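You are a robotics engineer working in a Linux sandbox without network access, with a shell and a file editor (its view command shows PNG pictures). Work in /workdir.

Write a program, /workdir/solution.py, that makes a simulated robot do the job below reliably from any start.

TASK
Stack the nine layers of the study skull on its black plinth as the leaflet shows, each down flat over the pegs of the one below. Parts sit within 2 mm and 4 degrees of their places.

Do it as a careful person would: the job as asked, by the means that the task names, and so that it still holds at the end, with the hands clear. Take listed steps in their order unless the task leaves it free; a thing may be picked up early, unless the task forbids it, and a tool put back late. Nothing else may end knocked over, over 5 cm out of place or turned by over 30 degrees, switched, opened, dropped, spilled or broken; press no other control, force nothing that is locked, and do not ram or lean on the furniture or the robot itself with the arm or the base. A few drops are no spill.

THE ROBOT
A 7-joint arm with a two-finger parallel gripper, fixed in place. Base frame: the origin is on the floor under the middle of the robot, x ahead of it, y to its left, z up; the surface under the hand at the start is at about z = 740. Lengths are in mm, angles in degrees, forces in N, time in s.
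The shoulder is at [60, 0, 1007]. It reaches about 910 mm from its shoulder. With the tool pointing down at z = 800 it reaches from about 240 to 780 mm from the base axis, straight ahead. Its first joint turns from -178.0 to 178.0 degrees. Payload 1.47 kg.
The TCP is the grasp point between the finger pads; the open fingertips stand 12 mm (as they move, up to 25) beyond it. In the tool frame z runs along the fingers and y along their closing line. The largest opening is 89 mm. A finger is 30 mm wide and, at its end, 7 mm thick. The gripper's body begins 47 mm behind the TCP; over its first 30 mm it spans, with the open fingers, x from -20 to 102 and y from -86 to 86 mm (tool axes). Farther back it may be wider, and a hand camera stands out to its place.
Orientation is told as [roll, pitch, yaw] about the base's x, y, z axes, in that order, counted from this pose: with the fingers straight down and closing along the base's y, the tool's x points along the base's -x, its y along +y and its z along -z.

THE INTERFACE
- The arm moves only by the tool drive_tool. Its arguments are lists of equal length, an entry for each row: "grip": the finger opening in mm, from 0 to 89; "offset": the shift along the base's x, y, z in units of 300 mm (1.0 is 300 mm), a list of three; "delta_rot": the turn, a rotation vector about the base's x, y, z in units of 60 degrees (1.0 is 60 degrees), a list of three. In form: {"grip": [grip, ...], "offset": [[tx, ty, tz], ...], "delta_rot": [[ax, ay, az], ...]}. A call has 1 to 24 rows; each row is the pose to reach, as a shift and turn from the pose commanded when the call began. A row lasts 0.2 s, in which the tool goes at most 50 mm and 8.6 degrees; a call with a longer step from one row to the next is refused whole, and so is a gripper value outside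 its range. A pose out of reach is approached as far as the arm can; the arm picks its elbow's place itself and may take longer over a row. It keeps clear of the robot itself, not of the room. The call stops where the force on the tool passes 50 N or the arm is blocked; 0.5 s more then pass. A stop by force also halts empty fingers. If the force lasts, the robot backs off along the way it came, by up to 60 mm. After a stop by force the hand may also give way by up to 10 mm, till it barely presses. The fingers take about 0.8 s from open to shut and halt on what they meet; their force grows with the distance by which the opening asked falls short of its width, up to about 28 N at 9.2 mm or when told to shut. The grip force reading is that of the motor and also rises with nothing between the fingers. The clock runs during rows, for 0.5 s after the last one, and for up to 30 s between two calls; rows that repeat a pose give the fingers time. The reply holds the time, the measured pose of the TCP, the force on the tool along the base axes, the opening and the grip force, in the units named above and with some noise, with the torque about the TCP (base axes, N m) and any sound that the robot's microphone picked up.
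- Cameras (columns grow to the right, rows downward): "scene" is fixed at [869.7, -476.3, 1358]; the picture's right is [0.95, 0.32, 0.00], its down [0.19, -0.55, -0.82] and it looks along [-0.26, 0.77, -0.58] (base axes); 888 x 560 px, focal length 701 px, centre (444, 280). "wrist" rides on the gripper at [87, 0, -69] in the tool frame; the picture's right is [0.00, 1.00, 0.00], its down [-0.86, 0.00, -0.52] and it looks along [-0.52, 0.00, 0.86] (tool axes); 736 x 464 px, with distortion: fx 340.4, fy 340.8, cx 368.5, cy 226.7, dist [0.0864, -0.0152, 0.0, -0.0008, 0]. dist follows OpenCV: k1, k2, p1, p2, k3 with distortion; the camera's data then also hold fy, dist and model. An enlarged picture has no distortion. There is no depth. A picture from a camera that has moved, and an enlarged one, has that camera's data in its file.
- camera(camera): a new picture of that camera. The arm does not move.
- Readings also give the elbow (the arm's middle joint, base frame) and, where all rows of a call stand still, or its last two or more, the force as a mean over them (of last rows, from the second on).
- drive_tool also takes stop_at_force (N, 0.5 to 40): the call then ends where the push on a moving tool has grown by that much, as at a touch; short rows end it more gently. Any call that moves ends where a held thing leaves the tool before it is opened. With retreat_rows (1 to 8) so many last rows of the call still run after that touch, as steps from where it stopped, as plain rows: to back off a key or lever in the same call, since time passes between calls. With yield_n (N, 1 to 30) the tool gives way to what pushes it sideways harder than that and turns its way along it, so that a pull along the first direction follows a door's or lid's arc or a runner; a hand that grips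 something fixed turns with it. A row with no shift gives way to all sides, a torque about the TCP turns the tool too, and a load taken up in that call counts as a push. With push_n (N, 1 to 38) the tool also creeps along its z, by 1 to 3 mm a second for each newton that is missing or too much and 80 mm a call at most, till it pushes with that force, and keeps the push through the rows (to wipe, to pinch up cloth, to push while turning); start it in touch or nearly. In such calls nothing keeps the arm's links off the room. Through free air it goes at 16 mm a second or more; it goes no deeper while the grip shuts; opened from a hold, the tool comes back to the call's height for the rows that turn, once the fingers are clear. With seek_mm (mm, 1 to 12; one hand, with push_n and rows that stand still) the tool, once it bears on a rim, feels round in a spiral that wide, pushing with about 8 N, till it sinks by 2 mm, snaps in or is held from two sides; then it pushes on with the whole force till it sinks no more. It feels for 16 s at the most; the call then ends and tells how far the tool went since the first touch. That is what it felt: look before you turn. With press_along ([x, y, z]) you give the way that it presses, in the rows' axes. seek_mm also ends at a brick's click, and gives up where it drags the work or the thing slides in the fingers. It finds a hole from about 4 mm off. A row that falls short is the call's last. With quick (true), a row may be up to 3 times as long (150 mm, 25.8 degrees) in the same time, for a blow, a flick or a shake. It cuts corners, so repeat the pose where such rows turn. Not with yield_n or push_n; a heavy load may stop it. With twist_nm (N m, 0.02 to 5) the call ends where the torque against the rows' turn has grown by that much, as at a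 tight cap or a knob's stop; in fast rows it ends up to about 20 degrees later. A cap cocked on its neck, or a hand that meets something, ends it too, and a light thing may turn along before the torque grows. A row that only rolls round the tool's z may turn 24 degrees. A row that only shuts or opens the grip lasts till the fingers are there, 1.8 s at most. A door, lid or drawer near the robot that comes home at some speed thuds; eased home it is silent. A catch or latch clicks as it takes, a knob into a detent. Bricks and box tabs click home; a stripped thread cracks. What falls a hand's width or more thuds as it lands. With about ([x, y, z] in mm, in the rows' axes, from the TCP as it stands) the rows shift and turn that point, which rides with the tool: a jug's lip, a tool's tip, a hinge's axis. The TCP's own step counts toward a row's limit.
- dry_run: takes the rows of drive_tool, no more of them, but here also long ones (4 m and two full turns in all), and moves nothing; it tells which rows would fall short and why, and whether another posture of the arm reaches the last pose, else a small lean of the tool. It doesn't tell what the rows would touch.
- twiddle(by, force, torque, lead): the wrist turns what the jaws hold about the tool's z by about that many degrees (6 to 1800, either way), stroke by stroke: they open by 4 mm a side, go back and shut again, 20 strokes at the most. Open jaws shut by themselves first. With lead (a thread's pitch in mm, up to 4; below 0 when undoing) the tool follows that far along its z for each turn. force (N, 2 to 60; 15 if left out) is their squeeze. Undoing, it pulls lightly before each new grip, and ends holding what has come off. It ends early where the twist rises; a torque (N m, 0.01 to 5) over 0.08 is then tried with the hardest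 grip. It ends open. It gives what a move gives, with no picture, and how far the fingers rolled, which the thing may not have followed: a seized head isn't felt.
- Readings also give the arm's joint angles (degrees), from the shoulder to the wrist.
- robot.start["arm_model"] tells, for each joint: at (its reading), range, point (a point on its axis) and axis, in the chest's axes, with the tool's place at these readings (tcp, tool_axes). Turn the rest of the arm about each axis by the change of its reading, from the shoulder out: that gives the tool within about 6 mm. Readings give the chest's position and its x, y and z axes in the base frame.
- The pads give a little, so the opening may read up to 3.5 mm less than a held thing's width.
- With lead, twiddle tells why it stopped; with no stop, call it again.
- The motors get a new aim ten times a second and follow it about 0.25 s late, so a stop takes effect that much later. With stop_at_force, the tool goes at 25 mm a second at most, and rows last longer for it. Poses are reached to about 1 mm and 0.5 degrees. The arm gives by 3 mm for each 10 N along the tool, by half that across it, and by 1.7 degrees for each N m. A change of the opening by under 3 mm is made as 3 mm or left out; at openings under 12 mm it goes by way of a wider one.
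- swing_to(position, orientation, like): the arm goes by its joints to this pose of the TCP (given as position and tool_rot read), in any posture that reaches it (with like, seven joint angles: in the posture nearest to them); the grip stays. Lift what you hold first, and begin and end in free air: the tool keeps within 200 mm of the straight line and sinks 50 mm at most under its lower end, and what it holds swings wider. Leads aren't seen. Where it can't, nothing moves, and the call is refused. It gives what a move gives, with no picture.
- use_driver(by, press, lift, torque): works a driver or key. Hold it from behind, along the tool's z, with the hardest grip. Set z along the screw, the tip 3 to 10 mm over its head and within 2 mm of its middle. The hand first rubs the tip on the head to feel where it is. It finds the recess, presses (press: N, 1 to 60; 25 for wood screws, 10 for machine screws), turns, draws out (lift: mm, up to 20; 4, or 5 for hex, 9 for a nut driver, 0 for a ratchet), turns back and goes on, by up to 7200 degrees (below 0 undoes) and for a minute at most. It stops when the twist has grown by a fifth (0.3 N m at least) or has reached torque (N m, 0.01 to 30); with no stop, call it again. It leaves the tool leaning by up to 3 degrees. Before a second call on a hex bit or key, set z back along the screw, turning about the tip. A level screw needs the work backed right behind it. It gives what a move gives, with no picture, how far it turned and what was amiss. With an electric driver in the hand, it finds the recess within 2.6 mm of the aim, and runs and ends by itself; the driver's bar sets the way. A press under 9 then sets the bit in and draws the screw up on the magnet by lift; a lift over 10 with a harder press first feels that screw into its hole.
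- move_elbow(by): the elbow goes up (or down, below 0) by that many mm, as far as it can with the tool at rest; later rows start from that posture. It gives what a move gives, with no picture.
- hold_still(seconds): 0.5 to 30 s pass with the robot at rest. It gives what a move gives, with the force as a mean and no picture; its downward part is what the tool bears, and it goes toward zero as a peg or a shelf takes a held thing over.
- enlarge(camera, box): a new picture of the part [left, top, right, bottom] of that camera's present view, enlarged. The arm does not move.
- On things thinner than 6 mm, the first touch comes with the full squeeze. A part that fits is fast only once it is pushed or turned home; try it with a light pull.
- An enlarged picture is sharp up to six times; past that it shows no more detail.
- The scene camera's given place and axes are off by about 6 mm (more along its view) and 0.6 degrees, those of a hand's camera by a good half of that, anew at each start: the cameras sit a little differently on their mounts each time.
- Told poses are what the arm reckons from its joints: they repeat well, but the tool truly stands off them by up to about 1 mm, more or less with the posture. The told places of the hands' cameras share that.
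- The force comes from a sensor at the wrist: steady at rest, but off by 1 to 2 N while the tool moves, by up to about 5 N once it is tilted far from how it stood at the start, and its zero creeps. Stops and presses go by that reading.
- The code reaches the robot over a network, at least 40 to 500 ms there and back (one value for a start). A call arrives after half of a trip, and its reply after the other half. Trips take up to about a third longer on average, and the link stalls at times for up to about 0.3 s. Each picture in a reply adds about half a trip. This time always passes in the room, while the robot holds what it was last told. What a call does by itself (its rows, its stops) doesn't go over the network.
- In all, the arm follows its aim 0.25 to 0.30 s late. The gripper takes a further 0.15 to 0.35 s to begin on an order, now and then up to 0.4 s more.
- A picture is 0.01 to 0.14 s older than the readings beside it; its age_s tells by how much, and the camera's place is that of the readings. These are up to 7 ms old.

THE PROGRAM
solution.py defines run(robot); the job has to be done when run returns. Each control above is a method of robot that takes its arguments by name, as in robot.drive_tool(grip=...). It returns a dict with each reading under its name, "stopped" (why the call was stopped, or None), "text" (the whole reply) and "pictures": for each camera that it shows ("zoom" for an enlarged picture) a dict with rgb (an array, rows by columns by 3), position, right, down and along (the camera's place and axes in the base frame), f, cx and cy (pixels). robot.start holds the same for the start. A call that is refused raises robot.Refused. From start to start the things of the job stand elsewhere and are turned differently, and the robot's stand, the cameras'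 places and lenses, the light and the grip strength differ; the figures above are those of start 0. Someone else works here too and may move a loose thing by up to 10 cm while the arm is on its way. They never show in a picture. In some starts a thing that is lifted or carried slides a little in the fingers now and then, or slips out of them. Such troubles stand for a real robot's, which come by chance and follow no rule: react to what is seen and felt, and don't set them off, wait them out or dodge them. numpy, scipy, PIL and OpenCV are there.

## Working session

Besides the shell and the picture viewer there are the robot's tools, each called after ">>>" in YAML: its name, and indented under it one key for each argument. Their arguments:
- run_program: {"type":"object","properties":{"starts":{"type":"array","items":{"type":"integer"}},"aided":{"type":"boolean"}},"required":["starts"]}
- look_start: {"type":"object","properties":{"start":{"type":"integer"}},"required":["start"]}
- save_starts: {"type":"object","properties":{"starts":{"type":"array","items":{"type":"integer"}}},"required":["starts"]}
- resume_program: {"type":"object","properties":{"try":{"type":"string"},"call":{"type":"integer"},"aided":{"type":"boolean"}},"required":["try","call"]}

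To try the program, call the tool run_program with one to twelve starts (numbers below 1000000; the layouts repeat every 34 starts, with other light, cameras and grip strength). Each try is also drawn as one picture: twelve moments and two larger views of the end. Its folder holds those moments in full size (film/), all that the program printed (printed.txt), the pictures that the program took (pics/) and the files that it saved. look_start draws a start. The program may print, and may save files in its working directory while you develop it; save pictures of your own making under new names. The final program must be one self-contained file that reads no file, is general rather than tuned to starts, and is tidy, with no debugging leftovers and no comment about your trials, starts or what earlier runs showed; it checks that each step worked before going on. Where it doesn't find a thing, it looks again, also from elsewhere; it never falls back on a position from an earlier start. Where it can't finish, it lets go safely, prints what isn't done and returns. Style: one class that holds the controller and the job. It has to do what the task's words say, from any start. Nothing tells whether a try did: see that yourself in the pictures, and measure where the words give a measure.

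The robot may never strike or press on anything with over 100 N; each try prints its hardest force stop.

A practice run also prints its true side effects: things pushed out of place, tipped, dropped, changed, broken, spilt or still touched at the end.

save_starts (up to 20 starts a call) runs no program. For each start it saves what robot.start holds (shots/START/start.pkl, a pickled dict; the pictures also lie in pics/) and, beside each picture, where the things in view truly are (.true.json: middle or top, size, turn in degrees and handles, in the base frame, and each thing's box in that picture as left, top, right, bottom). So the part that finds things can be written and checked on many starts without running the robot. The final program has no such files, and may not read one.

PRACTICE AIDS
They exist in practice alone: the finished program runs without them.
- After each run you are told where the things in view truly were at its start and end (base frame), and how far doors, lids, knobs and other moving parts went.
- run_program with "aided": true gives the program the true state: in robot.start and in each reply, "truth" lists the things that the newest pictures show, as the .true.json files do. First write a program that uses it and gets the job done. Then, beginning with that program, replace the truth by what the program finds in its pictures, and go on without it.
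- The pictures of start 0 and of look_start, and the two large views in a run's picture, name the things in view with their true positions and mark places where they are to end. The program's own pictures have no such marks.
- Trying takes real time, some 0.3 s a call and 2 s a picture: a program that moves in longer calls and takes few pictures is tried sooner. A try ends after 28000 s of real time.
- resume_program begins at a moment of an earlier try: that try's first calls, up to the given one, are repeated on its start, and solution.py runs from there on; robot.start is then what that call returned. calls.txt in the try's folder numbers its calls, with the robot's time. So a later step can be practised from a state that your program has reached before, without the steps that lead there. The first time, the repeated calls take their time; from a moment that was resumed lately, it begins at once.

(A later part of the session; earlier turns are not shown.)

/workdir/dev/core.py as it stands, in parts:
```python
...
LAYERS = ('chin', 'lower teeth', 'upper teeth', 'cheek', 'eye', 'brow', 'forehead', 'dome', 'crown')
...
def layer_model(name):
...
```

```bash
cd /workdir && cat src/c_vision.py; cat tr.sh; cat dev/chk.py; ls runs | tail -30
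```

```text
# ---- Geometry

def turn(vector):
    return cv2.Rodrigues(np.radians(np.asarray(vector, float)))[0]


def turn_of(matrix):
    return Rotation.from_matrix(matrix[:3, :3]).as_rotvec(degrees=True)


def frame(rotation=np.eye(3), place=(0, 0, 0)):
    pose = np.eye(4)
    pose[:3, :3], pose[:3, 3] = rotation, place
    return pose


def shift(x=0.0, y=0.0, z=0.0):
    return frame(place=(x, y, z))


def spin(x=0.0, y=0.0, z=0.0):
    return frame(turn((x, y, z)))


def inverse(pose):
    return np.linalg.inv(pose)


def apply(pose, points):
    return np.asarray(points) @ pose[:3, :3].T + pose[:3, 3]


def heading(vector):
    return np.degrees(np.arctan2(vector[1], vector[0]))


def tilt_of(pose):
    return np.degrees(np.arccos(min(abs(pose[2, 2]), 1.0)))


def levelled(pose, z=None):
    return shift(*pose[:2, 3], pose[2, 3] if z is None else z) @ spin(z=heading(pose[:3, 0]))


def difference(a, b):
    """The distance and the angle between two poses."""
    return np.linalg.norm(a[:3, 3] - b[:3, 3]), np.linalg.norm(turn_of(inverse(a) @ b))


def corners(*spans):
    return np.array(list(product(*spans)), float)


def box_distance(points, low, high):
    """The distance of the nearest point from a box; below zero inside it."""
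    out = np.maximum(np.subtract(low, points), np.subtract(points, high))
    return (np.linalg.norm(np.maximum(out, 0), axis=-1) + np.minimum(out.max(-1), 0)).min()


def faces(plane, point):
    """Whether a point sees the upper side of a plane, and not at a grazing angle."""
    local = apply(inverse(plane), point)
    return local[2] > 0.35 * np.linalg.norm(local)


def touching_planes(points, tilt):
    """Planes of one tilt that rest on the points from all sides, each as a pose at its touch."""
    turns = [spin(z=azimuth) @ spin(y=tilt) for azimuth in np.arange(0, 360, 15 / np.sin(np.radians(tilt)))]
    return [shift(*points[(points @ pose[:3, 2]).argmax()]) @ pose for pose in turns]


# ---- Edge models. A row holds a point (x, y, z), the normal (x, y) toward the darker side, the range of
# the sight line's slope along that normal in which the edge shows, and 1 where it is yellow, not bright.

ALWAYS = (-99, 99)


def trace(line, z, slopes=ALWAYS, yellow=0, gap=1.0):
    line = np.asarray(line, float)
    run = np.r_[0, np.cumsum(np.linalg.norm(np.diff(line, axis=0), axis=1))]
    count = max(int(run[-1] / gap), 1)
    marks = (np.arange(count) + 0.5) * run[-1] / count
    behind, points, ahead = (np.c_[np.interp(marks + d, run, line[:, 0]), np.interp(marks + d, run, line[:, 1])]
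                             for d in (-0.5, 0, 0.5))
    along = (ahead - behind) / np.linalg.norm(ahead - behind, axis=1)[:, None]
    return np.c_[points, np.full(count, z), along[:, 1], -along[:, 0], np.tile([*slopes, yellow], (count, 1))]


def ring(x, z, radius, slopes=ALWAYS, yellow=0, count=24):
    """A disc's edge, or with a radius below zero a hole's."""
    angles = np.arange(count) * 2 * np.pi / count
    out = np.c_[np.cos(angles), np.sin(angles)]
    return np.c_[[x, 0] + abs(radius) * out, np.full(count, z), np.sign(radius) * out,
                 np.tile([*slopes, yellow], (count, 1))]


def rectangle(back, front, half):
    return [(back, -half), (front, -half), (front, half), (back, half), (back, -half)]


def peg(x, z, radius=3.0):
    return np.vstack([ring(x, z, radius, (-99, 0), 1), ring(x, z + 2, radius, (-0.1, 0.1), 1, 48)])


def pegs_of(name):
    return () if name == 'crown' else (-7, 29) if LAYERS.index(name) % 2 else (-30, 8)


def layer_model(name):
    foot_shows = {'forehead': 0.05, 'dome': 0.3, 'crown': 0.8}
    rows = []
    for kind, text in OUTLINES[name].items():
        z, slopes = {'top': (THICKNESS, ALWAYS), 'brim': (THICKNESS, (0.55, 99)),
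                     'foot': (0.3 * (name == 'crown'), (-99, foot_shows.get(name)))}[kind]
        for piece in text.split(';'):
            line = np.array([pair.split(',') for pair in piece.split()], float) / 10
            rows.append(trace(line, z, slopes))
            if name not in ('dome', 'crown'):
                rows.append(trace(line[::-1] * [1, -1], z, slopes))
    if name == 'crown':
        rows += [ring(KNOB, z, 6.85, (-0.06, 0.06), 1, 96) for z in (19, 21, 23, 25)]
        rows += [ring(KNOB, 26, 6.7, (0.1, 0.4), 1, 48), ring(KNOB, 29.3, 5.5, (0.5, 99), 1, 48)]
    else:
        holes = (-19, 19) if LAYERS.index(name) % 2 else (-18, 18)
        rows += [ring(x, THICKNESS, -3.3) for x in holes] + [peg(x, THICKNESS) for x in pegs_of(name)]
    return np.vstack(rows)


def pegs_model():
    """What is yellow on the plinth: its pegs, which look slimmer on black, and its label."""
    return np.vstack([peg(-18, 0, 2.6), peg(18, 0, 2.6), trace(rectangle(78.65, 93.6, 35.55), -0.2, yellow=1)])


def plinth_model():
    body = rectangle(-80.85, 94.8, 54.85)[::-1]
    return np.vstack([trace(body, -1, (-99, -0.08), gap=2), trace(body, 1 - PLINTH_HEIGHT, (0.15, 99), gap=2),
                      pegs_model()])


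def leaflet_model():
    """The sheet's border, in a frame at the middle of its foot with x up the sheet."""
    return trace(rectangle(10, 307, 210), 0, gap=5)


def marks_of(name, model):
    """The edges by which a thing is searched for, in a few level planes."""
    if name == 'leaflet':
        back = np.tan(np.radians(LEAFLET_LEAN))
        rows = [trace([(9 * back, 210), (9 * back, -210)], 9, gap=5)]
        rows += [trace([(266 * back, -210), (266 * back, 210)], 266, gap=5)]
        rows += [trace([(z * back + 8 * side, 210 * side), (z * back - 8 * side, 210 * side)], z)
                 for z in (40, 90, 140, 190, 240) for side in (-1, 1)]
        return np.vstack(rows)
    marks = model[(model[:, 5] < -9) & ((model[:, 7] == 0) | (model[:, 6] > 9))]
    return np.vstack([marks, ring(KNOB, 23, 6.9, yellow=1, count=60)]) if name == 'crown' else marks


def all_headings(name, poses):
    """The crown is so nearly round that a search can't tell its heading; it is tried in all."""
    angles = range(0, 360, 30) if name == 'crown' else [0]
    return [pose @ shift(-3.5) @ spin(z=angle) @ shift(3.5) for pose in poses for angle in angles]


def seat(index):
    """A layer's place in the plinth's frame."""
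    return shift(-11.0 * (index % 2), 0, index * THICKNESS)


# ---- Pictures

def make_view(picture, camera):
    rgb = cv2.GaussianBlur(picture['rgb'].astype(np.float32), (0, 0), 0.8)
    red, green, blue = cv2.split(rgb)
    shades = [1.2 * red + 0.3 * green - 0.5 * blue, 255 * (red - blue) / (red + 25)]
    slopes = np.dstack([cv2.Sobel(s, cv2.CV_32F, dx, 1 - dx, scale=1 / 8) for s in shades for dx in (1, 0)])
    free = np.zeros(rgb.shape[:2], np.uint8)
    free[4:-4, 4:-4] = 1
    return SimpleNamespace(camera=camera, f=picture['f'], centre=np.array([picture['cx'], picture['cy']]),
                           shades=shades, slopes=slopes, free=free)


def camera_of(picture):
    left, _, right = np.linalg.svd(np.array([picture['right'], picture['down'], picture['along']]).T)
    return frame(left @ right, picture['position'])


def project(view, points):
    """The pixels of points, and the size of a pixel there."""
    local = (points - view.camera[:3, 3]) @ view.camera[:3, :3]
    size = np.maximum(local[..., 2], 1.0) / view.f
    return local[..., :2] / size[..., None] + view.centre, size


def sample(image, pixels, mode=cv2.INTER_LINEAR):
    pixels = np.asarray(pixels, np.float32)
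    if pixels.ndim == 2:
        return cv2.remap(image, pixels[None], None, mode)[0]
    return cv2.remap(image, pixels, None, mode)


def blank_out(view, points):
    """Leaves out of the view what a convex body with these corners hides."""
    pixels = np.clip(project(view, points)[0], -20000, 20000).astype(np.int32)
    cv2.fillConvexPoly(view.free, cv2.convexHull(pixels), 0)


def find_edges(view, model, pose, reach):
    """Looks across the model's visible edges. Each edge found is a plane through the camera."""
    eye = apply(inverse(pose), view.camera[:3, 3])
    ray = model[:, :3] - eye
    slope = (ray[:, :2] * model[:, 3:5]).sum(1) / np.maximum(-ray[:, 2], 1e-3)
    facing = (slope >= model[:, 5]) & (slope <= model[:, 6])
    points = apply(pose, model[:, :3])
    pixels, size = project(view, points)
    seen = facing & (sample(view.free, pixels, cv2.INTER_NEAREST) > 0)
    if seen.sum() < 20:
        return None
    rows, points, pixels, size = model[seen], points[seen], pixels[seen], size[seen]
    along = project(view, points + 0.1 * np.c_[-rows[:, 4], rows[:, 3]] @ pose[:3, :2].T)[0] - pixels
    normal = np.c_[-along[:, 1], along[:, 0]] / (np.linalg.norm(along, axis=1)[:, None] + 1e-9)
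    half = int(np.clip(reach / np.median(size), 3, 60))
    steps = np.arange(-half - 1, half + 2)
    line = pixels[:, None] + steps[None, :, None] * normal[:, None]
    rise = sample(view.slopes, line)
    rise = np.where(rows[:, 7, None, None] > 0, rise[..., 2:], rise[..., :2])
    fall = -(rise * normal[:, None]).sum(2)
    skew = np.abs(rise[..., 0] * normal[:, None, 1] - rise[..., 1] * normal[:, None, 0])[:, 1:-1]
    before, here, after = fall[:, :-2], fall[:, 1:-1], fall[:, 2:]
    peak = (here >= before) & (here > after) & (here > 1.6 * skew)
    peak &= sample(view.free, line[:, 1:-1], cv2.INTER_NEAREST) > 0
    best = (np.where(peak, here, 0) * np.exp(-(steps[1:-1] / half) ** 2)).argmax(1)
    before, here, after, peak = (a[np.arange(len(best)), best] for a in (before, here, after, peak))
    found = peak & (here > max(1.5, 0.1 * np.percentile(here, 75)))
    if found.sum() < 12:
        return None
    offset = best - half + 0.5 * (before - after) / np.minimum(before - 2 * here + after, -1e-6)
    edge = (pixels + offset[:, None] * normal - view.centre) / view.f
    planes = np.c_[normal, -(normal * edge).sum(1)]
    planes /= np.linalg.norm(planes, axis=1)[:, None]
    return SimpleNamespace(points=rows[found, :3], planes=planes[found], size=size[found],
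                           seen=int(seen.sum()), facing=int(facing.sum()))


def fit(view, model, guess, spread, reaches=(8, 4, 2, 1, 0.8)):
    """Moves the model onto the view's edges. spread: how far the guess may be off in place, height, tilt, yaw.

    The result's support is the share of the visible edges that were met, its score that of all facing ones.
    """
    place, height, tilt, yaw = spread
    prior = 1 / np.array([place, place, height, tilt, tilt, yaw]) ** 2
    pose = guess
    for reach in reaches:
        edges = find_edges(view, model, pose, reach)
        if edges is None:
            return SimpleNamespace(pose=guess, support=0.0, score=0.0)
        planes = edges.planes @ view.camera[:3, :3].T
        for scale in (1.0, 0.6, 0.4, 0.25, 0.25):
            points = apply(pose, edges.points)
            miss = ((points - view.camera[:3, 3]) * planes).sum(1) + 0.15 * edges.size
            width = np.maximum(scale * reach, 0.6 * edges.size)
            weight = 1 / (1 + (miss / width) ** 2) ** 2 / (2 * width) ** 2
            effect = np.c_[planes, np.radians(np.cross(points - pose[:3, 3], planes))]
            drift = np.r_[pose[:3, 3] - guess[:3, 3], turn_of(pose[:3, :3] @ guess[:3, :3].T)]
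            step = -np.linalg.solve(effect.T @ (effect * weight[:, None]) + np.diag(prior),
                                    effect.T @ (weight * miss) + prior * drift)
            pose = frame(turn(step[3:]) @ pose[:3, :3], pose[:3, 3] + step[:3])
    met = np.abs(miss) < np.maximum(0.35, 0.8 * edges.size)
    return SimpleNamespace(pose=pose, support=met.sum() / edges.seen, score=met.sum() / edges.facing,
                           points=edges.points[met], planes=edges.planes[met], size=edges.size[met])


def shows_brass(view, model, pose):
    """Whether a layer's pegs or knob show against its bone, as they do when it lies right side up."""
    inside = model[:, :3] - 1.5 * np.c_[model[:, 3:5], np.zeros(len(model))]
    yellow = sample(view.shades[1], project(view, apply(pose, inside))[0])
    brass = model[:, 7] > 0
    return np.percentile(yellow[brass], 75) - np.median(yellow[~brass]) > 60


def search(view, marks, plane, radius, angles, cell, count):
    """The best poses for a model's marks, shifted within a plane by up to radius and turned by the angles."""
    extent = np.abs(marks[:, :2]).max()
    side = fft.next_fast_len(int(2 * (radius + extent) / cell))
    axis = (np.arange(side) - side // 2) * cell
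    x, y = np.meshgrid(axis, axis)
    levels = []
    for z, yellow in np.unique(marks[:, [2, 7]], axis=0):
        pixels, size = project(view, apply(plane, np.dstack([x, y, np.full_like(x, z)])))
        free = cv2.erode(sample(view.free, pixels, cv2.INTER_NEAREST), np.ones((5, 5)))
        if not free.any():
            continue
        shade = cv2.GaussianBlur(view.shades[int(yellow)], (0, 0), 0.4 * cell / np.median(size[free > 0]))
        rise_y, rise_x = np.gradient(cv2.GaussianBlur(sample(shade, pixels), (0, 0), 0.7))
        fall = -(rise_x + 1j * rise_y) * free
        rows = marks[(marks[:, 2] == z) & (marks[:, 7] == yellow)]
        levels.append((fft.fft2((fall / (np.abs(fall) + 8)).astype(np.complex64)),
                       (rows[:, 0] + 1j * rows[:, 1]) / cell, rows[:, 3] + 1j * rows[:, 4]))
    best, best_angle = np.zeros((side, side)), np.zeros((side, side))
    for angle in angles if levels else ():
        rotor, total = np.exp(1j * np.radians(angle)), 0
        for spectrum, points, normals in levels:
            stamp = np.zeros((side, side), np.complex64)
            at = points * rotor
            np.add.at(stamp, (np.rint(at.imag).astype(int), np.rint(at.real).astype(int)), normals * rotor)
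            total = total + spectrum * np.conj(fft.fft2(stamp))
        score = fft.ifft2(total).real
        best_angle[score > best] = angle
        best = np.maximum(best, score)
    best[np.hypot(x, y) > radius] = 0
    poses = []
    while len(poses) < count and best.max() > 0:
        top = np.unravel_index(best.argmax(), best.shape)
        poses.append(plane @ shift(x[top], y[top]) @ spin(z=best_angle[top]))
        best[np.hypot(x - x[top], y - y[top]) < 8 * cell] = 0
    return poses
#!/bin/bash
# tr.sh RUN_start : trace without the plain calls
grep -v "^   \." /workdir/runs/$1/trace.txt | cut -c1-${2:-170}
import sys, numpy as np
EXP=[1.5,-6.5,-11.2,-15.8,-18.7,-18,-21,-17.8,-11.2]
for line in sys.stdin:
    if not line.strip(): continue
    s,rest=line.split(':'); parts=[p.split() for p in rest.split(';')]
    px,py,pa=map(float,parts[0]); a=np.radians(pa-90); out=[]; ang=[]
    for e,p in zip(EXP,parts[1:]):
        if not p: out.append(np.nan); continue
        x,y,t=map(float,p); out.append(np.hypot(x-px-e*np.cos(a),y-py-e*np.sin(a))); ang.append(abs((t-pa+180)%360-180))
    print(s,np.round(out,1),'max',round(np.nanmax(out),1),'deg',max(ang))
035_start255
035_start256
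035_start257
035_start258
035_start259
035_start260
035_start261
036_start250
036_start254
037_start250
038_start250
039_start250
040_start262
040_start263
040_start264
040_start265
040_start266
040_start267
040_start268
040_start269
040_start270
040_start271
040_start284
040_start288
041_start264
042_start264
043_start264
043_start267
043_start271
044_start271
```

```bash
cd /workdir && grep -n "SEEK" -B14 -A6 runs/043_start264/trace.txt | cut -c1-260 | head -80
```

```text
45-   . 39 drive 1 97.5 [378.8, -311.3, 769.4] [0.0, -0.4, 179.7] F [-0.2, -0.1, -0.1] w 72.4 ff 28.1 q [-56, 16, 12, 134, -7, 31, -39]  mean force: [-0.03, -0.22, 0.2]
46-   . 40 drive 6 99.4 [378.4, -310.8, 783.7] [0.0, -0.4, 179.7] F [0.0, -0.2, -0.3] w 72.4 ff 28.0 q [-56, 14, 12, 134, -6, 33, -40]  mean force: [-0.02, -0.18, -0.31]
47-   . 41 drive 10 102.1 [511.1, -262.3, 837.6] [0.1, -0.1, 177.1] F [0.0, 0.0, -0.7] w 72.4 ff 27.1 q [-44, 20, 15, 115, -7, 46, -22]  mean force: [-0.06, -0.02, -0.79]
48- M 7 measure_held chin sup 0.93 sc 0.80 vs guess [0.01, 0.45, -0.07][0.03, -0.07, 0.02] z 815.84 tilt 0.22
49- M 8 sight_top pegs sup 0.97 sc 0.70 vs guess [-2.17, 1.59, 0.96][-0.14, -0.09, -0.35] z 756.96 tilt 0.17
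50-   . 44 drive 7 104.9 [518.4, -147.8, 790.3] [-0.2, -0.1, 177.0] F [-0.4, -0.4, -0.5] w 72.4 ff 27.5 q [-37, 19, 19, 125, -10, 37, -8]  mean force: [-0.13, -0.39, -0.42]
51- M 9 measure_held chin sup 0.98 sc 0.84 vs guess [-0.05, 0.16, 0.36][0.01, 0.05, -0.09] z 768.89 tilt 0.14
52-   . 46 drive 4 106.7 [518.8, -148.3, 788.9] [-0.2, -0.1, 176.9] F [-0.1, 0.0, -0.5] w 72.4 ff 28.5 q [-37, 20, 19, 125, -10, 36, -7]  mean force: [-0.14, 0.03, -0.52]
53-   . 47 drive 18 109.3 [518.5, -147.6, 782.4] [-0.2, -0.1, 176.9] F [-0.2, -0.2, 0.3] w 72.4 ff 27.5 q [-36, 20, 19, 126, -11, 36, -7] stopped in row 10: the force on the tool changed by as much as was asked; the commanded pose now lies on the row's line, a
54- feel_down left 12.06 xy [-0.31  0.4 ]
55-   . 48 drive 13 110.7 [518.5, -147.5, 782.4] [-0.2, 0.0, 176.9] F [-0.2, -0.1, 0.3] w 72.4 ff 27.7 q [-36, 20, 19, 126, -11, 36, -7] stopped in row 4: the force on the tool changed by as much as was asked; the commanded pose now lies on the row's line, as 
56- feel_down left 12.06 xy [-0.31  0.5 ]
57-   . 49 drive 2 124.2 [511.2, -140.8, 776.9] [-0.5, -0.5, 175.4] F [-2.1, -4.8, 6.6] w 72.4 ff 27.7 q [-35, 20, 18, 127, -10, 35, -6]  mean force: [-0.52, -0.38, 5.2] the tool went since the first touch: [-7.5, 6.8, -5.2]
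58-   T moved plinth [533.0, -147.0, 751.0] -93.0 -> [525.0, -142.0, 751.0] -94.0 0
59:SEEK ['the tool went since the first touch: [-7.5, 6.8, -5.2]'] None
60-   . 50 drive 1 126.1 [511.1, -140.4, 776.8] [-0.4, -0.5, 175.4] F [0.0, -0.3, 0.2] w 85.6 ff 0.0 q [-35, 20, 18, 127, -10, 35, -6]  mean force: [0.03, -0.36, 0.4]
61-   . 51 drive 8 128.4 [511.1, -136.2, 799.6] [-0.4, -0.5, 175.9] F [0.2, -0.2, -0.3] w 85.6 ff 0.1 q [-36, 17, 19, 127, -8, 38, -7]  mean force: [0.01, -0.17, -0.29]
62-   . 52 drive 1 130.3 [511.0, -136.2, 799.9] [-0.5, -0.5, 176.0] F [0.3, -0.2, 0.1] w 0.0 ff 23.2 q [-36, 17, 19, 127, -8, 38, -7]  mean force: [-0.05, -0.28, 0.3]
63-   . 53 drive 1 132.2 [511.2, -136.2, 799.1] [-0.7, -0.7, 175.8] F [0.2, -0.1, 0.0] w 88.9 ff 0.1 q [-36, 17, 19, 127, -8, 38, -7]  mean force: [-0.16, 0.09, 1.02]
64-   . 54 drive 8 134.4 [545.4, -150.6, 887.2] [0.1, 10.3, 176.8] F [0.3, -0.3, -0.2] w 88.9 ff 0.1 q [-38, 7, 20, 126, 0, 37, -15]  mean force: [0.16, -0.22, -0.18]
65- M 10 match_on_pegs chin sup 0.91 sc 0.91 vs guess [0.39, -0.86, 0.0][0.0, -0.0, -1.4] z 756.00 tilt 0.00
```

```bash
cd /workdir && grep -l SEEK runs/*/trace.txt | wc -l; for f in $(grep -l SEEK runs/0[2-4]*/trace.txt); do echo $f; awk '/PICK/{p=$0} /feel_down left/{a=b; b=$0} /^   \./{pl=l; l=$0} /SEEK/{print "  " p " |" a " |" b; match(pl,/F \[[^]]*\]/); print "     " substr(pl,RSTART,RLENGTH) " " $0}' $f | cut -c1-220; done
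```

```text
17
runs/021_start19/trace.txt
  PICK chin | feel_down left -1.84 xy [ 0.16 -0.43] | feel_down left 12.0 xy [-0.32 -0.12]
     F [-0.3, 0.4, -0.6] SEEK ['the tool went since the first touch: [-5.5, 2.4, -0.6]'] None
  PICK crown | feel_down left 0.13 xy [ 0.16 -0.45] | feel_down left 13.02 xy [1.25 0.32]
     F [-0.5, 0.5, 1.0] SEEK ['the tool went since the first touch: [-3.4, 0.8, -5.3]'] None
runs/023_start14/trace.txt
  PICK chin | feel_down left 13.48 xy [0.26 0.18] | feel_down left 13.48 xy [0.26 0.08]
     F [-0.2, 0.1, -0.5] SEEK ['the tool went since the first touch: [-1.2, 0.4, -5.7]'] stopped in row 2: it sank and bears again, or is held from two sides; the commanded pose is now the measured one
runs/023_start3/trace.txt
  PICK brow | feel_down left 10.31 xy [0.17 0.34] | feel_down left 10.31 xy [0.27 0.04]
     F [-0.3, -0.1, 0.6] SEEK ['the tool went since the first touch: [-2.9, -4.9, 0.0]'] None
runs/024_start13/trace.txt
  PICK brow | feel_down left 14.53 xy [0.54 0.52] | feel_down left 13.63 xy [0.04 0.52]
     F [0.0, -0.1, 0.7] SEEK ['the tool went since the first touch: [3.7, 2.3, -5.1]'] None
runs/024_start16/trace.txt
  PICK cheek | feel_down left 15.53 xy [ 0.59 -0.1 ] | feel_down left 15.63 xy [0.47 0.2 ]
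     F [0.1, 0.0, 1.1] SEEK ['the tool went since the first touch: [-1.3, -6.2, -7.1]'] stopped in row 2: it sank and bears again, or is held from two sides; the commanded pose is now the measured one
runs/024_start4/trace.txt
  PICK eye | feel_down left 15.45 xy [0.12 0.47] | feel_down left 15.55 xy [0.22 0.57]
     F [-0.4, -0.2, 0.8] SEEK ['the tool went since the first touch: [-1.1, -5.7, -6.9]'] stopped in row 2: it sank and bears again, or is held from two sides; the commanded pose is now the measured one
runs/025_start23/trace.txt
  PICK chin | feel_down left 12.72 xy [-0.67  0.7 ] | feel_down left 12.72 xy [-0.67  0.7 ]
     F [0.2, 0.3, 0.4] SEEK ['the tool went since the first touch: [-8.9, 4.8, -5.3]'] None
  PICK forehead | feel_down left 14.92 xy [0.56 0.04] | feel_down left 14.42 xy [-0.24  0.74]
     F [0.3, -0.1, -1.2] SEEK ['the tool went since the first touch: [-3.9, -1.4, -0.1]'] None
runs/027_start110/trace.txt
  PICK chin | feel_down left 9.76 xy [-0.83  0.23] | feel_down left 9.76 xy [-0.83  0.23]
     F [-0.3, 0.6, 0.4] SEEK ['the tool went since the first touch: [-10.3, -0.2, -2.9]'] None
runs/033_start226/trace.txt
  PICK upper teeth | feel_down left 14.75 xy [-0.31 -0.53] | feel_down left 14.85 xy [0.47 0.59]
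     F [0.1, -0.2, 0.3] SEEK ['the tool went since the first touch: [-3.0, 0.6, -7.0]'] stopped in row 2: it sank and bears again, or is held from two sides; the commanded pose is now the measured one
  PICK cheek | feel_down left 14.97 xy [ 0.22 -0.29] | feel_down left 14.87 xy [ 0.52 -0.49]
     F [0.1, 0.3, 0.5] SEEK ['the tool went since the first touch: [-2.8, 0.6, -7.0]'] stopped in row 2: it sank and bears again, or is held from two sides; the commanded pose is now the measured one
  PICK brow | feel_down left 14.75 xy [0.44 0.  ] | feel_down left 14.65 xy [0.94 0.  ]
     F [-0.3, 0.2, 0.4] SEEK ['the tool went since the first touch: [-3.1, 0.6, -7.0]'] stopped in row 2: it sank and bears again, or is held from two sides; the commanded pose is now the measured one
runs/043_start264/trace.txt
  PICK chin | feel_down left 12.06 xy [-0.31  0.4 ] | feel_down left 12.06 xy [-0.31  0.5 ]
     F [-0.2, -0.1, 0.3] SEEK ['the tool went since the first touch: [-7.5, 6.8, -5.2]'] None
runs/043_start267/trace.txt
  PICK chin | feel_down left 10.2 xy [ 0.24 -0.42] | feel_down left 10.1 xy [ 0.24 -0.32]
     F [0.8, -0.4, 0.1] SEEK ['the tool went since the first touch: [-0.5, 3.0, -2.6]'] None
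  PICK lower teeth | feel_down left 14.04 xy [ 0.07 -0.14] | feel_down left 14.04 xy [ 0.57 -0.34]
     F [0.2, 0.3, -0.3] SEEK ['the tool went since the first touch: [0.0, 1.3, -6.9]'] stopped in row 2: it sank and bears again, or is held from two sides; the commanded pose is now the measured one
```

```bash
cd /workdir && cat > dev/t_draw.py <<'EOF'
import sys; sys.path.insert(0,'dev')
from core import *
S=4
img=np.full((3*120*S,3*170*S,3),255,np.uint8)
for i,n in enumerate(LAYERS):
    m=layer_model(n); o=np.array([(i%3)*170+85,(i//3)*120+60])
    for g in range(-80,81,10):
        cv2.line(img,tuple(((o+[g,-55])*S).tolist()),tuple(((o+[g,55])*S).tolist()),(225,225,225) if g else (170,170,170))
    for g in range(-50,51,10):
        cv2.line(img,tuple(((o+[-80,g])*S).tolist()),tuple(((o+[80,g])*S).tolist()),(225,225,225) if g else (170,170,170))
    for r in m:
        c=(0,160,220) if r[7] else ((0,0,0) if r[2]>1 else (255,0,0))
        cv2.circle(img,tuple(((o+r[:2]*[1,-1])*S).astype(int).tolist()),1,c,-1)
    cv2.putText(img,n,tuple(((o+[-80,-50])*S).tolist()),0,0.8,(0,0,255),2)
cv2.imwrite('a.png',cv2.resize(img,None,fx=0.7,fy=0.7,interpolation=cv2.INTER_AREA))
EOF
python3 dev/t_draw.py && echo ok
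```

```text
ok
```

View /workdir/a.png

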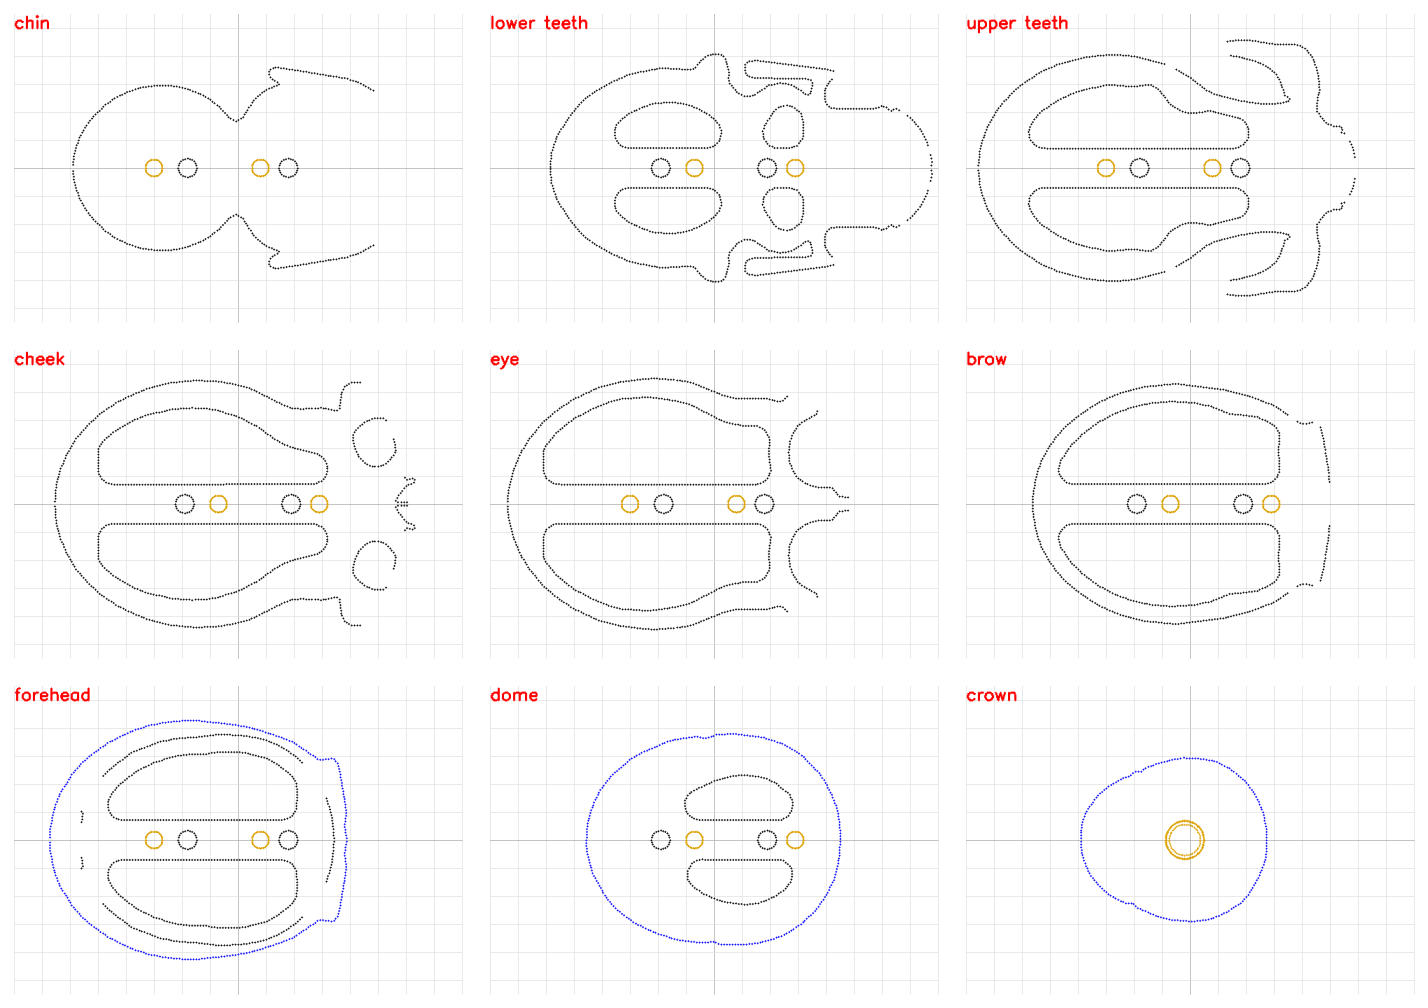

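```bash
cd /workdir && grep -n "PICK dome" -A46 runs/043_start271/trace.txt | cut -c1-200 | sed 's/ q \[[^]]*\]//' | head -75
```

```text
254:PICK dome
255-   . 190 drive 22 381.2 [269.9, 468.1, 856.8] [1.9, 2.4, 175.6] F [0.3, -0.2, -0.6] w 18.3 ff 0.0  
256-   . 191 drive 14 384.6 [134.2, 456.6, 810.5] [2.1, 8.6, 144.0] F [-0.1, -0.3, -1.0] w 18.3 ff 0.0  mean force: [-0.03, -0.28, -1.11]
257- M 60 sight dome sup 1.00 sc 0.89 vs guess [1.44, -2.68, 8.83][0.29, -0.02, -0.39] z 747.17 tilt 8.92
258- HOLD x 9.3 pitch 0 open 18 cost 6.1 firm True direct True r/roll [ 456. -117.]
259-   . 193 drive 4 386.3 [136.2, 450.6, 794.2] [1.3, 8.7, 144.0] F [0.0, -0.1, -1.0] w 18.3 ff 0.0  mean force: [-0.04, -0.13, -1.03]
260-   . 194 drive 16 390.1 [136.7, 449.8, 778.5] [1.3, 8.7, 144.0] F [0.1, -0.2, -0.9] w 18.3 ff 0.1  mean force: [0.07, -0.25, -0.89]
261- feel_down left -0.19 xy [-0.65  0.41]
262-   . 195 drive 1 391.3 [136.7, 449.8, 778.6] [1.3, 8.7, 144.0] F [0.1, -0.4, -0.8] w 14.8 ff 27.9  mean force: [0.11, -0.29, -0.82]
263-   . 196 drive 6 393.2 [136.7, 449.6, 794.0] [1.3, 8.7, 144.0] F [0.1, 0.0, -1.4] w 14.8 ff 28.1  mean force: [0.03, -0.21, -1.33]
264-   . 197 drive 22 398.2 [402.1, 428.2, 885.3] [1.5, -0.7, -137.0] F [0.2, -0.4, -1.1] w 14.8 ff 27.4  
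265-   . 198 drive 9 400.6 [467.7, 399.2, 925.1] [-0.2, 0.2, -118.5] F [0.4, -0.2, -0.9] w 14.8 ff 27.6  mean force: [0.44, -0.29, -0.95]
266- M 61 measure_held dome sup 0.90 sc 0.52 vs guess [-0.62, 0.01, 0.02][0.01, 0.08, -0.39] z 894.59 tilt 0.22
267- M 62 sight_top forehead sup 0.97 sc 0.97 vs guess [0.29, -0.74, -0.01][0.08, 0.01, 0.08] z 823.19 tilt 0.08
268-   . 201 drive 7 403.1 [568.5, 345.0, 875.4] [-0.1, 0.0, -117.3] F [0.2, -0.5, -0.9] w 14.8 ff 28.1  mean force: [0.47, -0.41, -0.88]
269- M 63 measure_held dome sup 0.95 sc 0.55 vs guess [0.14, 0.18, -0.47][0.06, -0.08, -0.02] z 844.44 tilt 0.10
270-   . 203 drive 4 404.7 [569.9, 345.2, 876.2] [0.3, -0.3, -117.8] F [0.2, -0.3, -0.8] w 14.8 ff 28.2  mean force: [0.45, -0.33, -0.89]
271-   . 204 drive 18 408.4 [570.0, 344.5, 865.0] [-0.1, 0.0, -117.8] F [0.2, -0.4, 0.0] w 14.8 ff 28.2 stopped in row 15: the force on the tool changed by as much as wa
272- feel_down left 7.65 xy [ 0.57 -0.17]
273-   . 205 drive 1 409.6 [569.0, 344.1, 864.9] [-0.1, 0.0, -117.3] F [0.3, -0.4, -0.5] w 18.8 ff 0.0  mean force: [0.3, -0.35, -0.41]
274-   . 206 drive 8 411.9 [569.1, 344.1, 890.7] [-0.1, 0.0, -117.3] F [0.3, -0.4, -0.6] w 18.8 ff 0.1  mean force: [0.3, -0.41, -0.51]
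275-   . 207 drive 1 413.3 [569.2, 344.1, 890.6] [-0.4, -0.4, -117.3] F [0.5, -0.5, -0.6] w 0.0 ff 22.0  mean force: [0.34, -0.42, -0.6]
276-   . 208 drive 1 415.1 [569.2, 344.1, 890.6] [-0.4, -0.4, -117.3] F [0.4, -0.4, -0.6] w 88.8 ff 0.1  mean force: [0.36, -0.43, -0.57]
277-   . 209 drive 8 417.3 [572.8, 351.6, 964.6] [-0.1, 10.3, -118.3] F [0.4, -0.4, 0.2] w 88.8 ff 0.0  mean force: [0.29, -0.4, 0.24]
278- M 64 match_on_pegs dome sup 0.96 sc 0.96 vs guess [-0.68, 0.43, -0.0][0.0, -0.0, 0.16] z 834.40 tilt 0.00
279- M 65 is_seated dome sup 0.96 sc 0.96 vs guess [-0.68, 0.43, -0.13][0.02, -0.22, 0.16] z 834.27 tilt 0.22
280- M 66 is_seated plinth sup 0.97 sc 0.63 vs guess [0.9, 0.76, 0.0][0.0, -0.0, -0.12] z 756.00 tilt 0.00
281- SEATED dome True [-0.9, -0.79, -0.0][-0.0, 0.0, 0.12] trim [-0.07 -0.07 -0.02]
282-NUDGE dome
283-   . 211 drive 7 420.7 [568.1, 340.9, 909.7] [-0.1, 15.9, -118.3] F [0.3, -0.5, 0.8] w 18.1 ff 0.0  mean force: [0.29, -0.51, 0.89]
284- M 67 match_on_pegs dome sup 0.97 sc 0.74 vs guess [-0.77, 0.28, -0.0][0.0, -0.0, 0.18] z 834.40 tilt 0.00
285-   . 213 drive 4 422.3 [567.9, 341.9, 883.4] [0.2, 16.0, -118.0] F [0.3, -0.7, 1.0] w 18.1 ff 0.1  mean force: [0.3, -0.52, 1.02]
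286-   . 214 drive 15 425.9 [567.9, 341.1, 868.1] [0.2, 16.0, -118.0] F [0.4, -0.6, 1.1] w 18.1 ff 0.1  mean force: [0.33, -0.64, 1.1]
287- feel_down left 0.08 xy [0.3  0.14]
288-   . 215 drive 1 427.2 [567.9, 341.0, 867.6] [0.2, 16.0, -118.0] F [0.2, -0.7, 0.9] w 14.0 ff 27.9  mean force: [0.28, -0.64, 1.0]
289-   . 216 drive 3 428.4 [566.8, 341.3, 867.7] [-0.1, 16.3, -118.1] F [0.6, -0.9, 1.3] w 14.0 ff 27.8  mean force: [0.6, -0.82, 1.38]
290-   . 217 drive 1 430.0 [566.8, 341.3, 867.7] [-0.1, 16.3, -118.1] F [0.3, -0.5, 0.8] w 18.3 ff 0.1  mean force: [0.42, -0.64, 0.98]
291-   . 218 drive 8 432.2 [566.9, 341.3, 893.6] [-0.1, 16.3, -118.1] F [0.5, -0.8, 0.8] w 18.3 ff 0.0  mean force: [0.49, -0.7, 0.81]
292-   . 219 drive 1 433.8 [566.8, 341.3, 893.6] [-0.1, 16.3, -118.1] F [0.5, -0.8, 0.8] w 0.0 ff 20.6  mean force: [0.51, -0.75, 0.78]
293-   . 220 drive 1 435.7 [566.7, 341.8, 893.8] [-0.1, 16.3, -118.1] F [0.4, -0.7, 0.9] w 88.8 ff 0.0  mean force: [0.43, -0.68, 0.88]
294- nudged by [-0.85, 1.56, 0.07][0.29, -0.3, 0.17]
295-   . 221 drive 8 437.9 [572.7, 351.7, 964.7] [-0.2, 9.8, -118.5] F [0.4, -0.7, 0.3] w 88.8 ff 0.0  mean force: [0.33, -0.63, 0.38]
296- M 68 match_on_pegs dome sup 0.96 sc 0.96 vs guess [0.23, -0.32, -0.0][-0.0, -0.0, -0.18] z 834.40 tilt 0.00
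297- M 69 is_seated dome sup 0.95 sc 0.95 vs guess [0.17, -0.33, -0.24][-0.03, -0.17, -0.17] z 834.16 tilt 0.17
298- M 70 is_seated plinth sup 0.97 sc 0.61 vs guess [0.96, -0.32, 0.0][0.0, -0.0, 0.07] z 756.00 tilt 0.00
299- SEATED dome True [-0.96, 0.34, -0.0][-0.0, 0.0, -0.07] trim [ 0.2  -0.3  -0.02]
300-NUDGE dome
```

```bash
cd /workdir && for f in $(grep -l "slipped" runs/0[2-4]*/printed.txt); do d=$(dirname $f); if [ -f $d/trace.txt ]; then awk -v d=$d '/^PICK/{p=$0} / HOLD /{h=$0} /^   \./{l3=l2; l2=l1; l1=$0} /^TROUBLE/{ if (l2 ~ /left the tool/ || l2 ~ / w [0-5]\.[0-9] ff/) {split(l2,a,"["); print d, p, substr(h,1,42), "at", a[2], a[3]} }' $d/trace.txt | cut -c6-170 | sed 's/ F $//' ; grep -c upside $f | sed 's/^0$//; s/^[1-9].*/   UPSIDE/' | grep . ; fi; done
```

```text
023_start14 PICK cheek  HOLD x -4 pitch 0 open 22 cost 0.0 firm T at 526.4, -216.4, 856.3]  0.1, 0.1, -179.8]
023_start14 PICK eye  HOLD x -12 pitch 0 open 24 cost 0.0 firm  at 524.4, -140.9, 871.0]  -0.1, 0.4, 179.9]
023_start19 PICK cheek  HOLD x -4 pitch 8 open 22 cost 8.0 firm T at 653.8, 266.5, 856.4]  -0.2, 7.8, -155.3]
023_start19 PICK eye  HOLD x -12 pitch 0 open 24 cost 0.0 firm  at 625.2, 330.7, 869.9]  0.0, 0.1, -155.2]
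023_start21 PICK cheek  HOLD x -4 pitch 0 open 22 cost 0.0 firm T at 593.6, 311.5, 854.4]  0.2, 0.0, -135.9]
023_start21 PICK eye  HOLD x -40.0 pitch 0 open 24 cost 8.4 fir at 610.6, 258.4, 878.8]  0.0, 0.1, 43.9]
023_start21 PICK brow  HOLD x 0 pitch 0 open 24 cost 0.0 firm Tr at 597.5, 312.2, 878.3]  0.2, 0.2, -135.8]
023_start21 PICK forehead  HOLD x -14 pitch 0 open 24 cost 0.0 firm  at 541.4, 366.3, 894.9]  0.3, -0.4, -135.9]
023_start21 PICK forehead  HOLD x -14 pitch 0 open 24 cost 0.0 firm  at 548.3, 359.6, 892.0]  -0.1, 0.0, -136.0]
023_start21 PICK dome  HOLD x 9.3 pitch 0 open 18 cost 6.1 firm  at 567.1, 358.1, 900.9]  -0.2, 0.0, -135.7]
023_start3 PICK cheek  HOLD x -4 pitch 0 open 22 cost 0.0 firm T at 619.8, -175.8, 867.1]  -0.2, -0.1, -99.7]
023_start3 PICK eye  HOLD x -12 pitch 0 open 24 cost 0.0 firm  at 456.1, -149.9, 883.8]  0.1, 0.1, 79.7]
023_start3 PICK brow  HOLD x 0 pitch 0 open 24 cost 0.0 firm Tr at 500.0, -159.9, 882.9]  -0.1, 0.4, 80.6]
023_start6 PICK cheek  HOLD x -4 pitch 0 open 22 cost 0.0 firm T at 486.8, -154.3, 855.0]  0.6, -0.1, 176.8]
023_start6 PICK eye  HOLD x -12 pitch 0 open 24 cost 0.0 firm  at 489.1, -90.9, 868.0]  0.2, -0.3, 177.2]
023_start6 PICK brow  HOLD x 0 pitch 0 open 24 cost 0.0 firm Tr at 481.8, -196.6, 889.2]  0.2, 0.0, 176.5]
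023_start6 PICK forehead  HOLD x -14 pitch 0 open 24 cost 0.0 firm  at 483.2, -184.6, 895.9]  0.0, -0.3, -3.3]
023_start6 PICK forehead  HOLD x -14 pitch 0 open 24 cost 0.0 firm  at 482.5, -203.3, 901.7]  -0.6, -1.3, 176.7]
023_start8 PICK cheek  HOLD x -4 pitch 0 open 22 cost 0.0 firm T at 544.7, -138.6, 859.9]  0.0, -0.1, -164.6]
023_start8 PICK eye  HOLD x -12 pitch 0 open 24 cost 0.0 firm  at 515.9, -45.4, 873.6]  -0.1, 0.1, -164.1]
023_start8 PICK brow  HOLD x 0 pitch 0 open 24 cost 0.0 firm Tr at 553.8, -185.7, 893.5]  0.1, 0.1, -163.9]
023_start8 PICK forehead  HOLD x -14 pitch 0 open 24 cost 0.0 firm  at 507.3, -15.9, 904.6]  -0.3, 0.0, -163.6]
023_start8 PICK forehead  HOLD x -14 pitch 0 open 24 cost 0.0 firm  at 512.0, -26.5, 901.7]  -0.3, 0.0, -164.1]
023_start8 PICK dome  HOLD x 9.3 pitch 0 open 18 cost 6.1 firm  at 502.4, -30.5, 913.7]  0.2, 0.2, -164.6]
027_start105 PICK upper teeth  HOLD x -14 pitch 0 open 20 cost 0.9 firm  at 647.8, -272.5, 844.1]  0.2, -0.2, -123.9]
027_start105 PICK eye  HOLD x -12 pitch 0 open 24 cost 0.0 firm  at 431.1, -144.7, 891.0]  -0.2, -0.1, 79.0]
027_start105 PICK forehead  HOLD x -14 pitch 0 open 24 cost 0.0 firm  at 542.3, -162.4, 866.4]  0.0, -0.5, -100.7]
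027_start106 PICK brow  HOLD x 0 pitch 0 open 24 cost 0.0 firm Tr at 701.0, -53.8, 792.0]  0.1, -0.3, 29.4]
027_start106 PICK brow  HOLD x 0 pitch 0 open 24 cost 0.0 firm Tr at 534.1, 189.7, 854.7]  -0.4, 0.3, -176.3]
027_start107 PICK eye  HOLD x -12 pitch 0 open 24 cost 0.0 firm  at 582.7, 405.5, 889.3]  -0.1, -0.2, -164.5]
027_start108 PICK chin  HOLD x 22 pitch 0 open 86 cost 0.0 firm T at 455.4, -122.4, 813.0]  -0.1, -0.1, 176.9]
027_start109 PICK lower teeth  HOLD x -16.5 pitch 0 open 18 cost 5.1 fir at 603.7, -54.0, 792.6]  -0.3, 0.2, 126.8]
027_start109 PICK eye  HOLD x -12 pitch 0 open 24 cost 0.0 firm  at 542.8, -95.2, 889.5]  -0.1, -0.3, 166.8]
027_start109 PICK brow  HOLD x 0 pitch 0 open 24 cost 0.0 firm Tr at 384.5, -486.8, 790.7]  0.0, 0.0, -179.2]
027_start109 PICK forehead  HOLD x -14 pitch 0 open 24 cost 0.0 firm  at 582.3, 36.2, 851.9]  3.7, -0.7, 179.2]
027_start110 PICK brow  HOLD x 0 pitch 0 open 24 cost 0.0 firm Tr at 376.3, -362.9, 811.2]  0.0, 0.2, 19.6]
027_start110 PICK dome  HOLD x 9.3 pitch 0 open 18 cost 6.1 firm  at 482.8, 9.9, 927.6]  0.0, 0.0, -167.2]
029_start216 PICK upper teeth  HOLD x -14 pitch 16 open 20 cost 16.0 fir at 374.1, -227.6, 822.3]  0.0, 15.8, -175.7]
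029_start216 PICK brow  HOLD x 0 pitch 0 open 24 cost 0.0 firm Tr at 389.2, -383.0, 875.0]  0.4, -0.5, -177.4]
033_start226 PICK eye  HOLD x -12 pitch 0 open 24 cost 0.0 firm  at 415.7, -64.8, 823.3]  -0.5, -0.1, -86.2]
033_start226 PICK eye  HOLD x -12 pitch 0 open 24 cost 0.0 firm  at 514.2, -234.7, 843.4]  -0.5, -0.3, 159.3]
033_start226 PICK crown  HOLD x -1.8 pitch 0 open 28 cost 0.0 firm at 562.0, -35.1, 904.3]  -0.3, 0.3, 154.4]
033_start228 PICK cheek  HOLD x -4 pitch 8 open 22 cost 8.0 firm T at 748.8, 182.6, 836.5]  0.2, 7.9, -136.3]
033_start228 PICK crown  HOLD x -1.8 pitch 0 open 28 cost 0.0 firm at 548.8, 358.3, 945.3]  -0.2, 0.1, -141.2]
033_start230 PICK upper teeth  HOLD x -14 pitch 16 open 20 cost 16.0 fir at 616.9, -401.5, 817.2]  0.8, 13.1, 111.1]
033_start230 PICK eye  HOLD x -12 pitch 0 open 24 cost 0.0 firm  at 409.5, 25.6, 791.4]  -0.2, 0.3, 171.9]
033_start230 PICK crown  HOLD x -1.8 pitch 0 open 28 cost 0.0 firm at 502.7, -7.4, 922.4]  -0.3, 0.1, -164.9]
033_start232 PICK dome  HOLD x 7.581074560925217 pitch 16 open 18 at 207.5, 409.7, 831.1]  1.4, 9.1, -69.1]
033_start232 PICK crown  HOLD x -1.8 pitch 0 open 28 cost 0.0 firm at 349.3, 432.3, 857.5]  0.2, -0.3, -53.1]
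033_start232 PICK crown  HOLD x -1.8 pitch 0 open 28 cost 0.0 firm at 331.3, 436.9, 790.4]  0.0, -0.3, -36.9]
033_start232 PICK crown  HOLD x -1.8 pitch 0 open 28 cost 50.0 fir at 366.5, 312.4, 912.7]  0.1, -0.1, -131.9]
033_start235 PICK upper teeth  HOLD x 8 pitch 24 open 12 cost 70.6 firm  at 599.7, -597.5, 801.2]  0.2, 24.2, 123.7]
033_start235 PICK brow  HOLD x 0 pitch 0 open 24 cost 0.0 firm Tr at 457.8, -519.4, 838.7]  0.0, 0.0, 80.7]
033_start235 PICK dome  HOLD x 12.418925439074783 pitch 16 open 1 at 474.3, -282.1, 902.8]  -0.2, 15.9, 179.9]
033_start236 PICK dome  HOLD x 12.418925439074783 pitch 16 open 1 at 396.6, -247.1, 930.7]  0.1, 16.1, 76.7]
033_start237 PICK lower teeth  HOLD x -13.581074560925217 pitch 16 open  at 453.6, 401.8, 847.5]  -4.3, 9.1, -146.0]
043_start267 PICK cheek  HOLD x -4 pitch 0 open 22 cost 0.0 firm T at 404.8, -220.5, 834.8]  -0.1, 0.6, 135.5]
043_start267 PICK brow  HOLD x 0 pitch 0 open 24 cost 0.0 firm Tr at 357.6, -381.1, 810.7]  0.1, 0.0, 5.8]
043_start267 PICK brow  HOLD x 0 pitch 0 open 24 cost 0.0 firm Tr at 372.7, -318.3, 811.1]  0.2, -0.2, 67.6]
```

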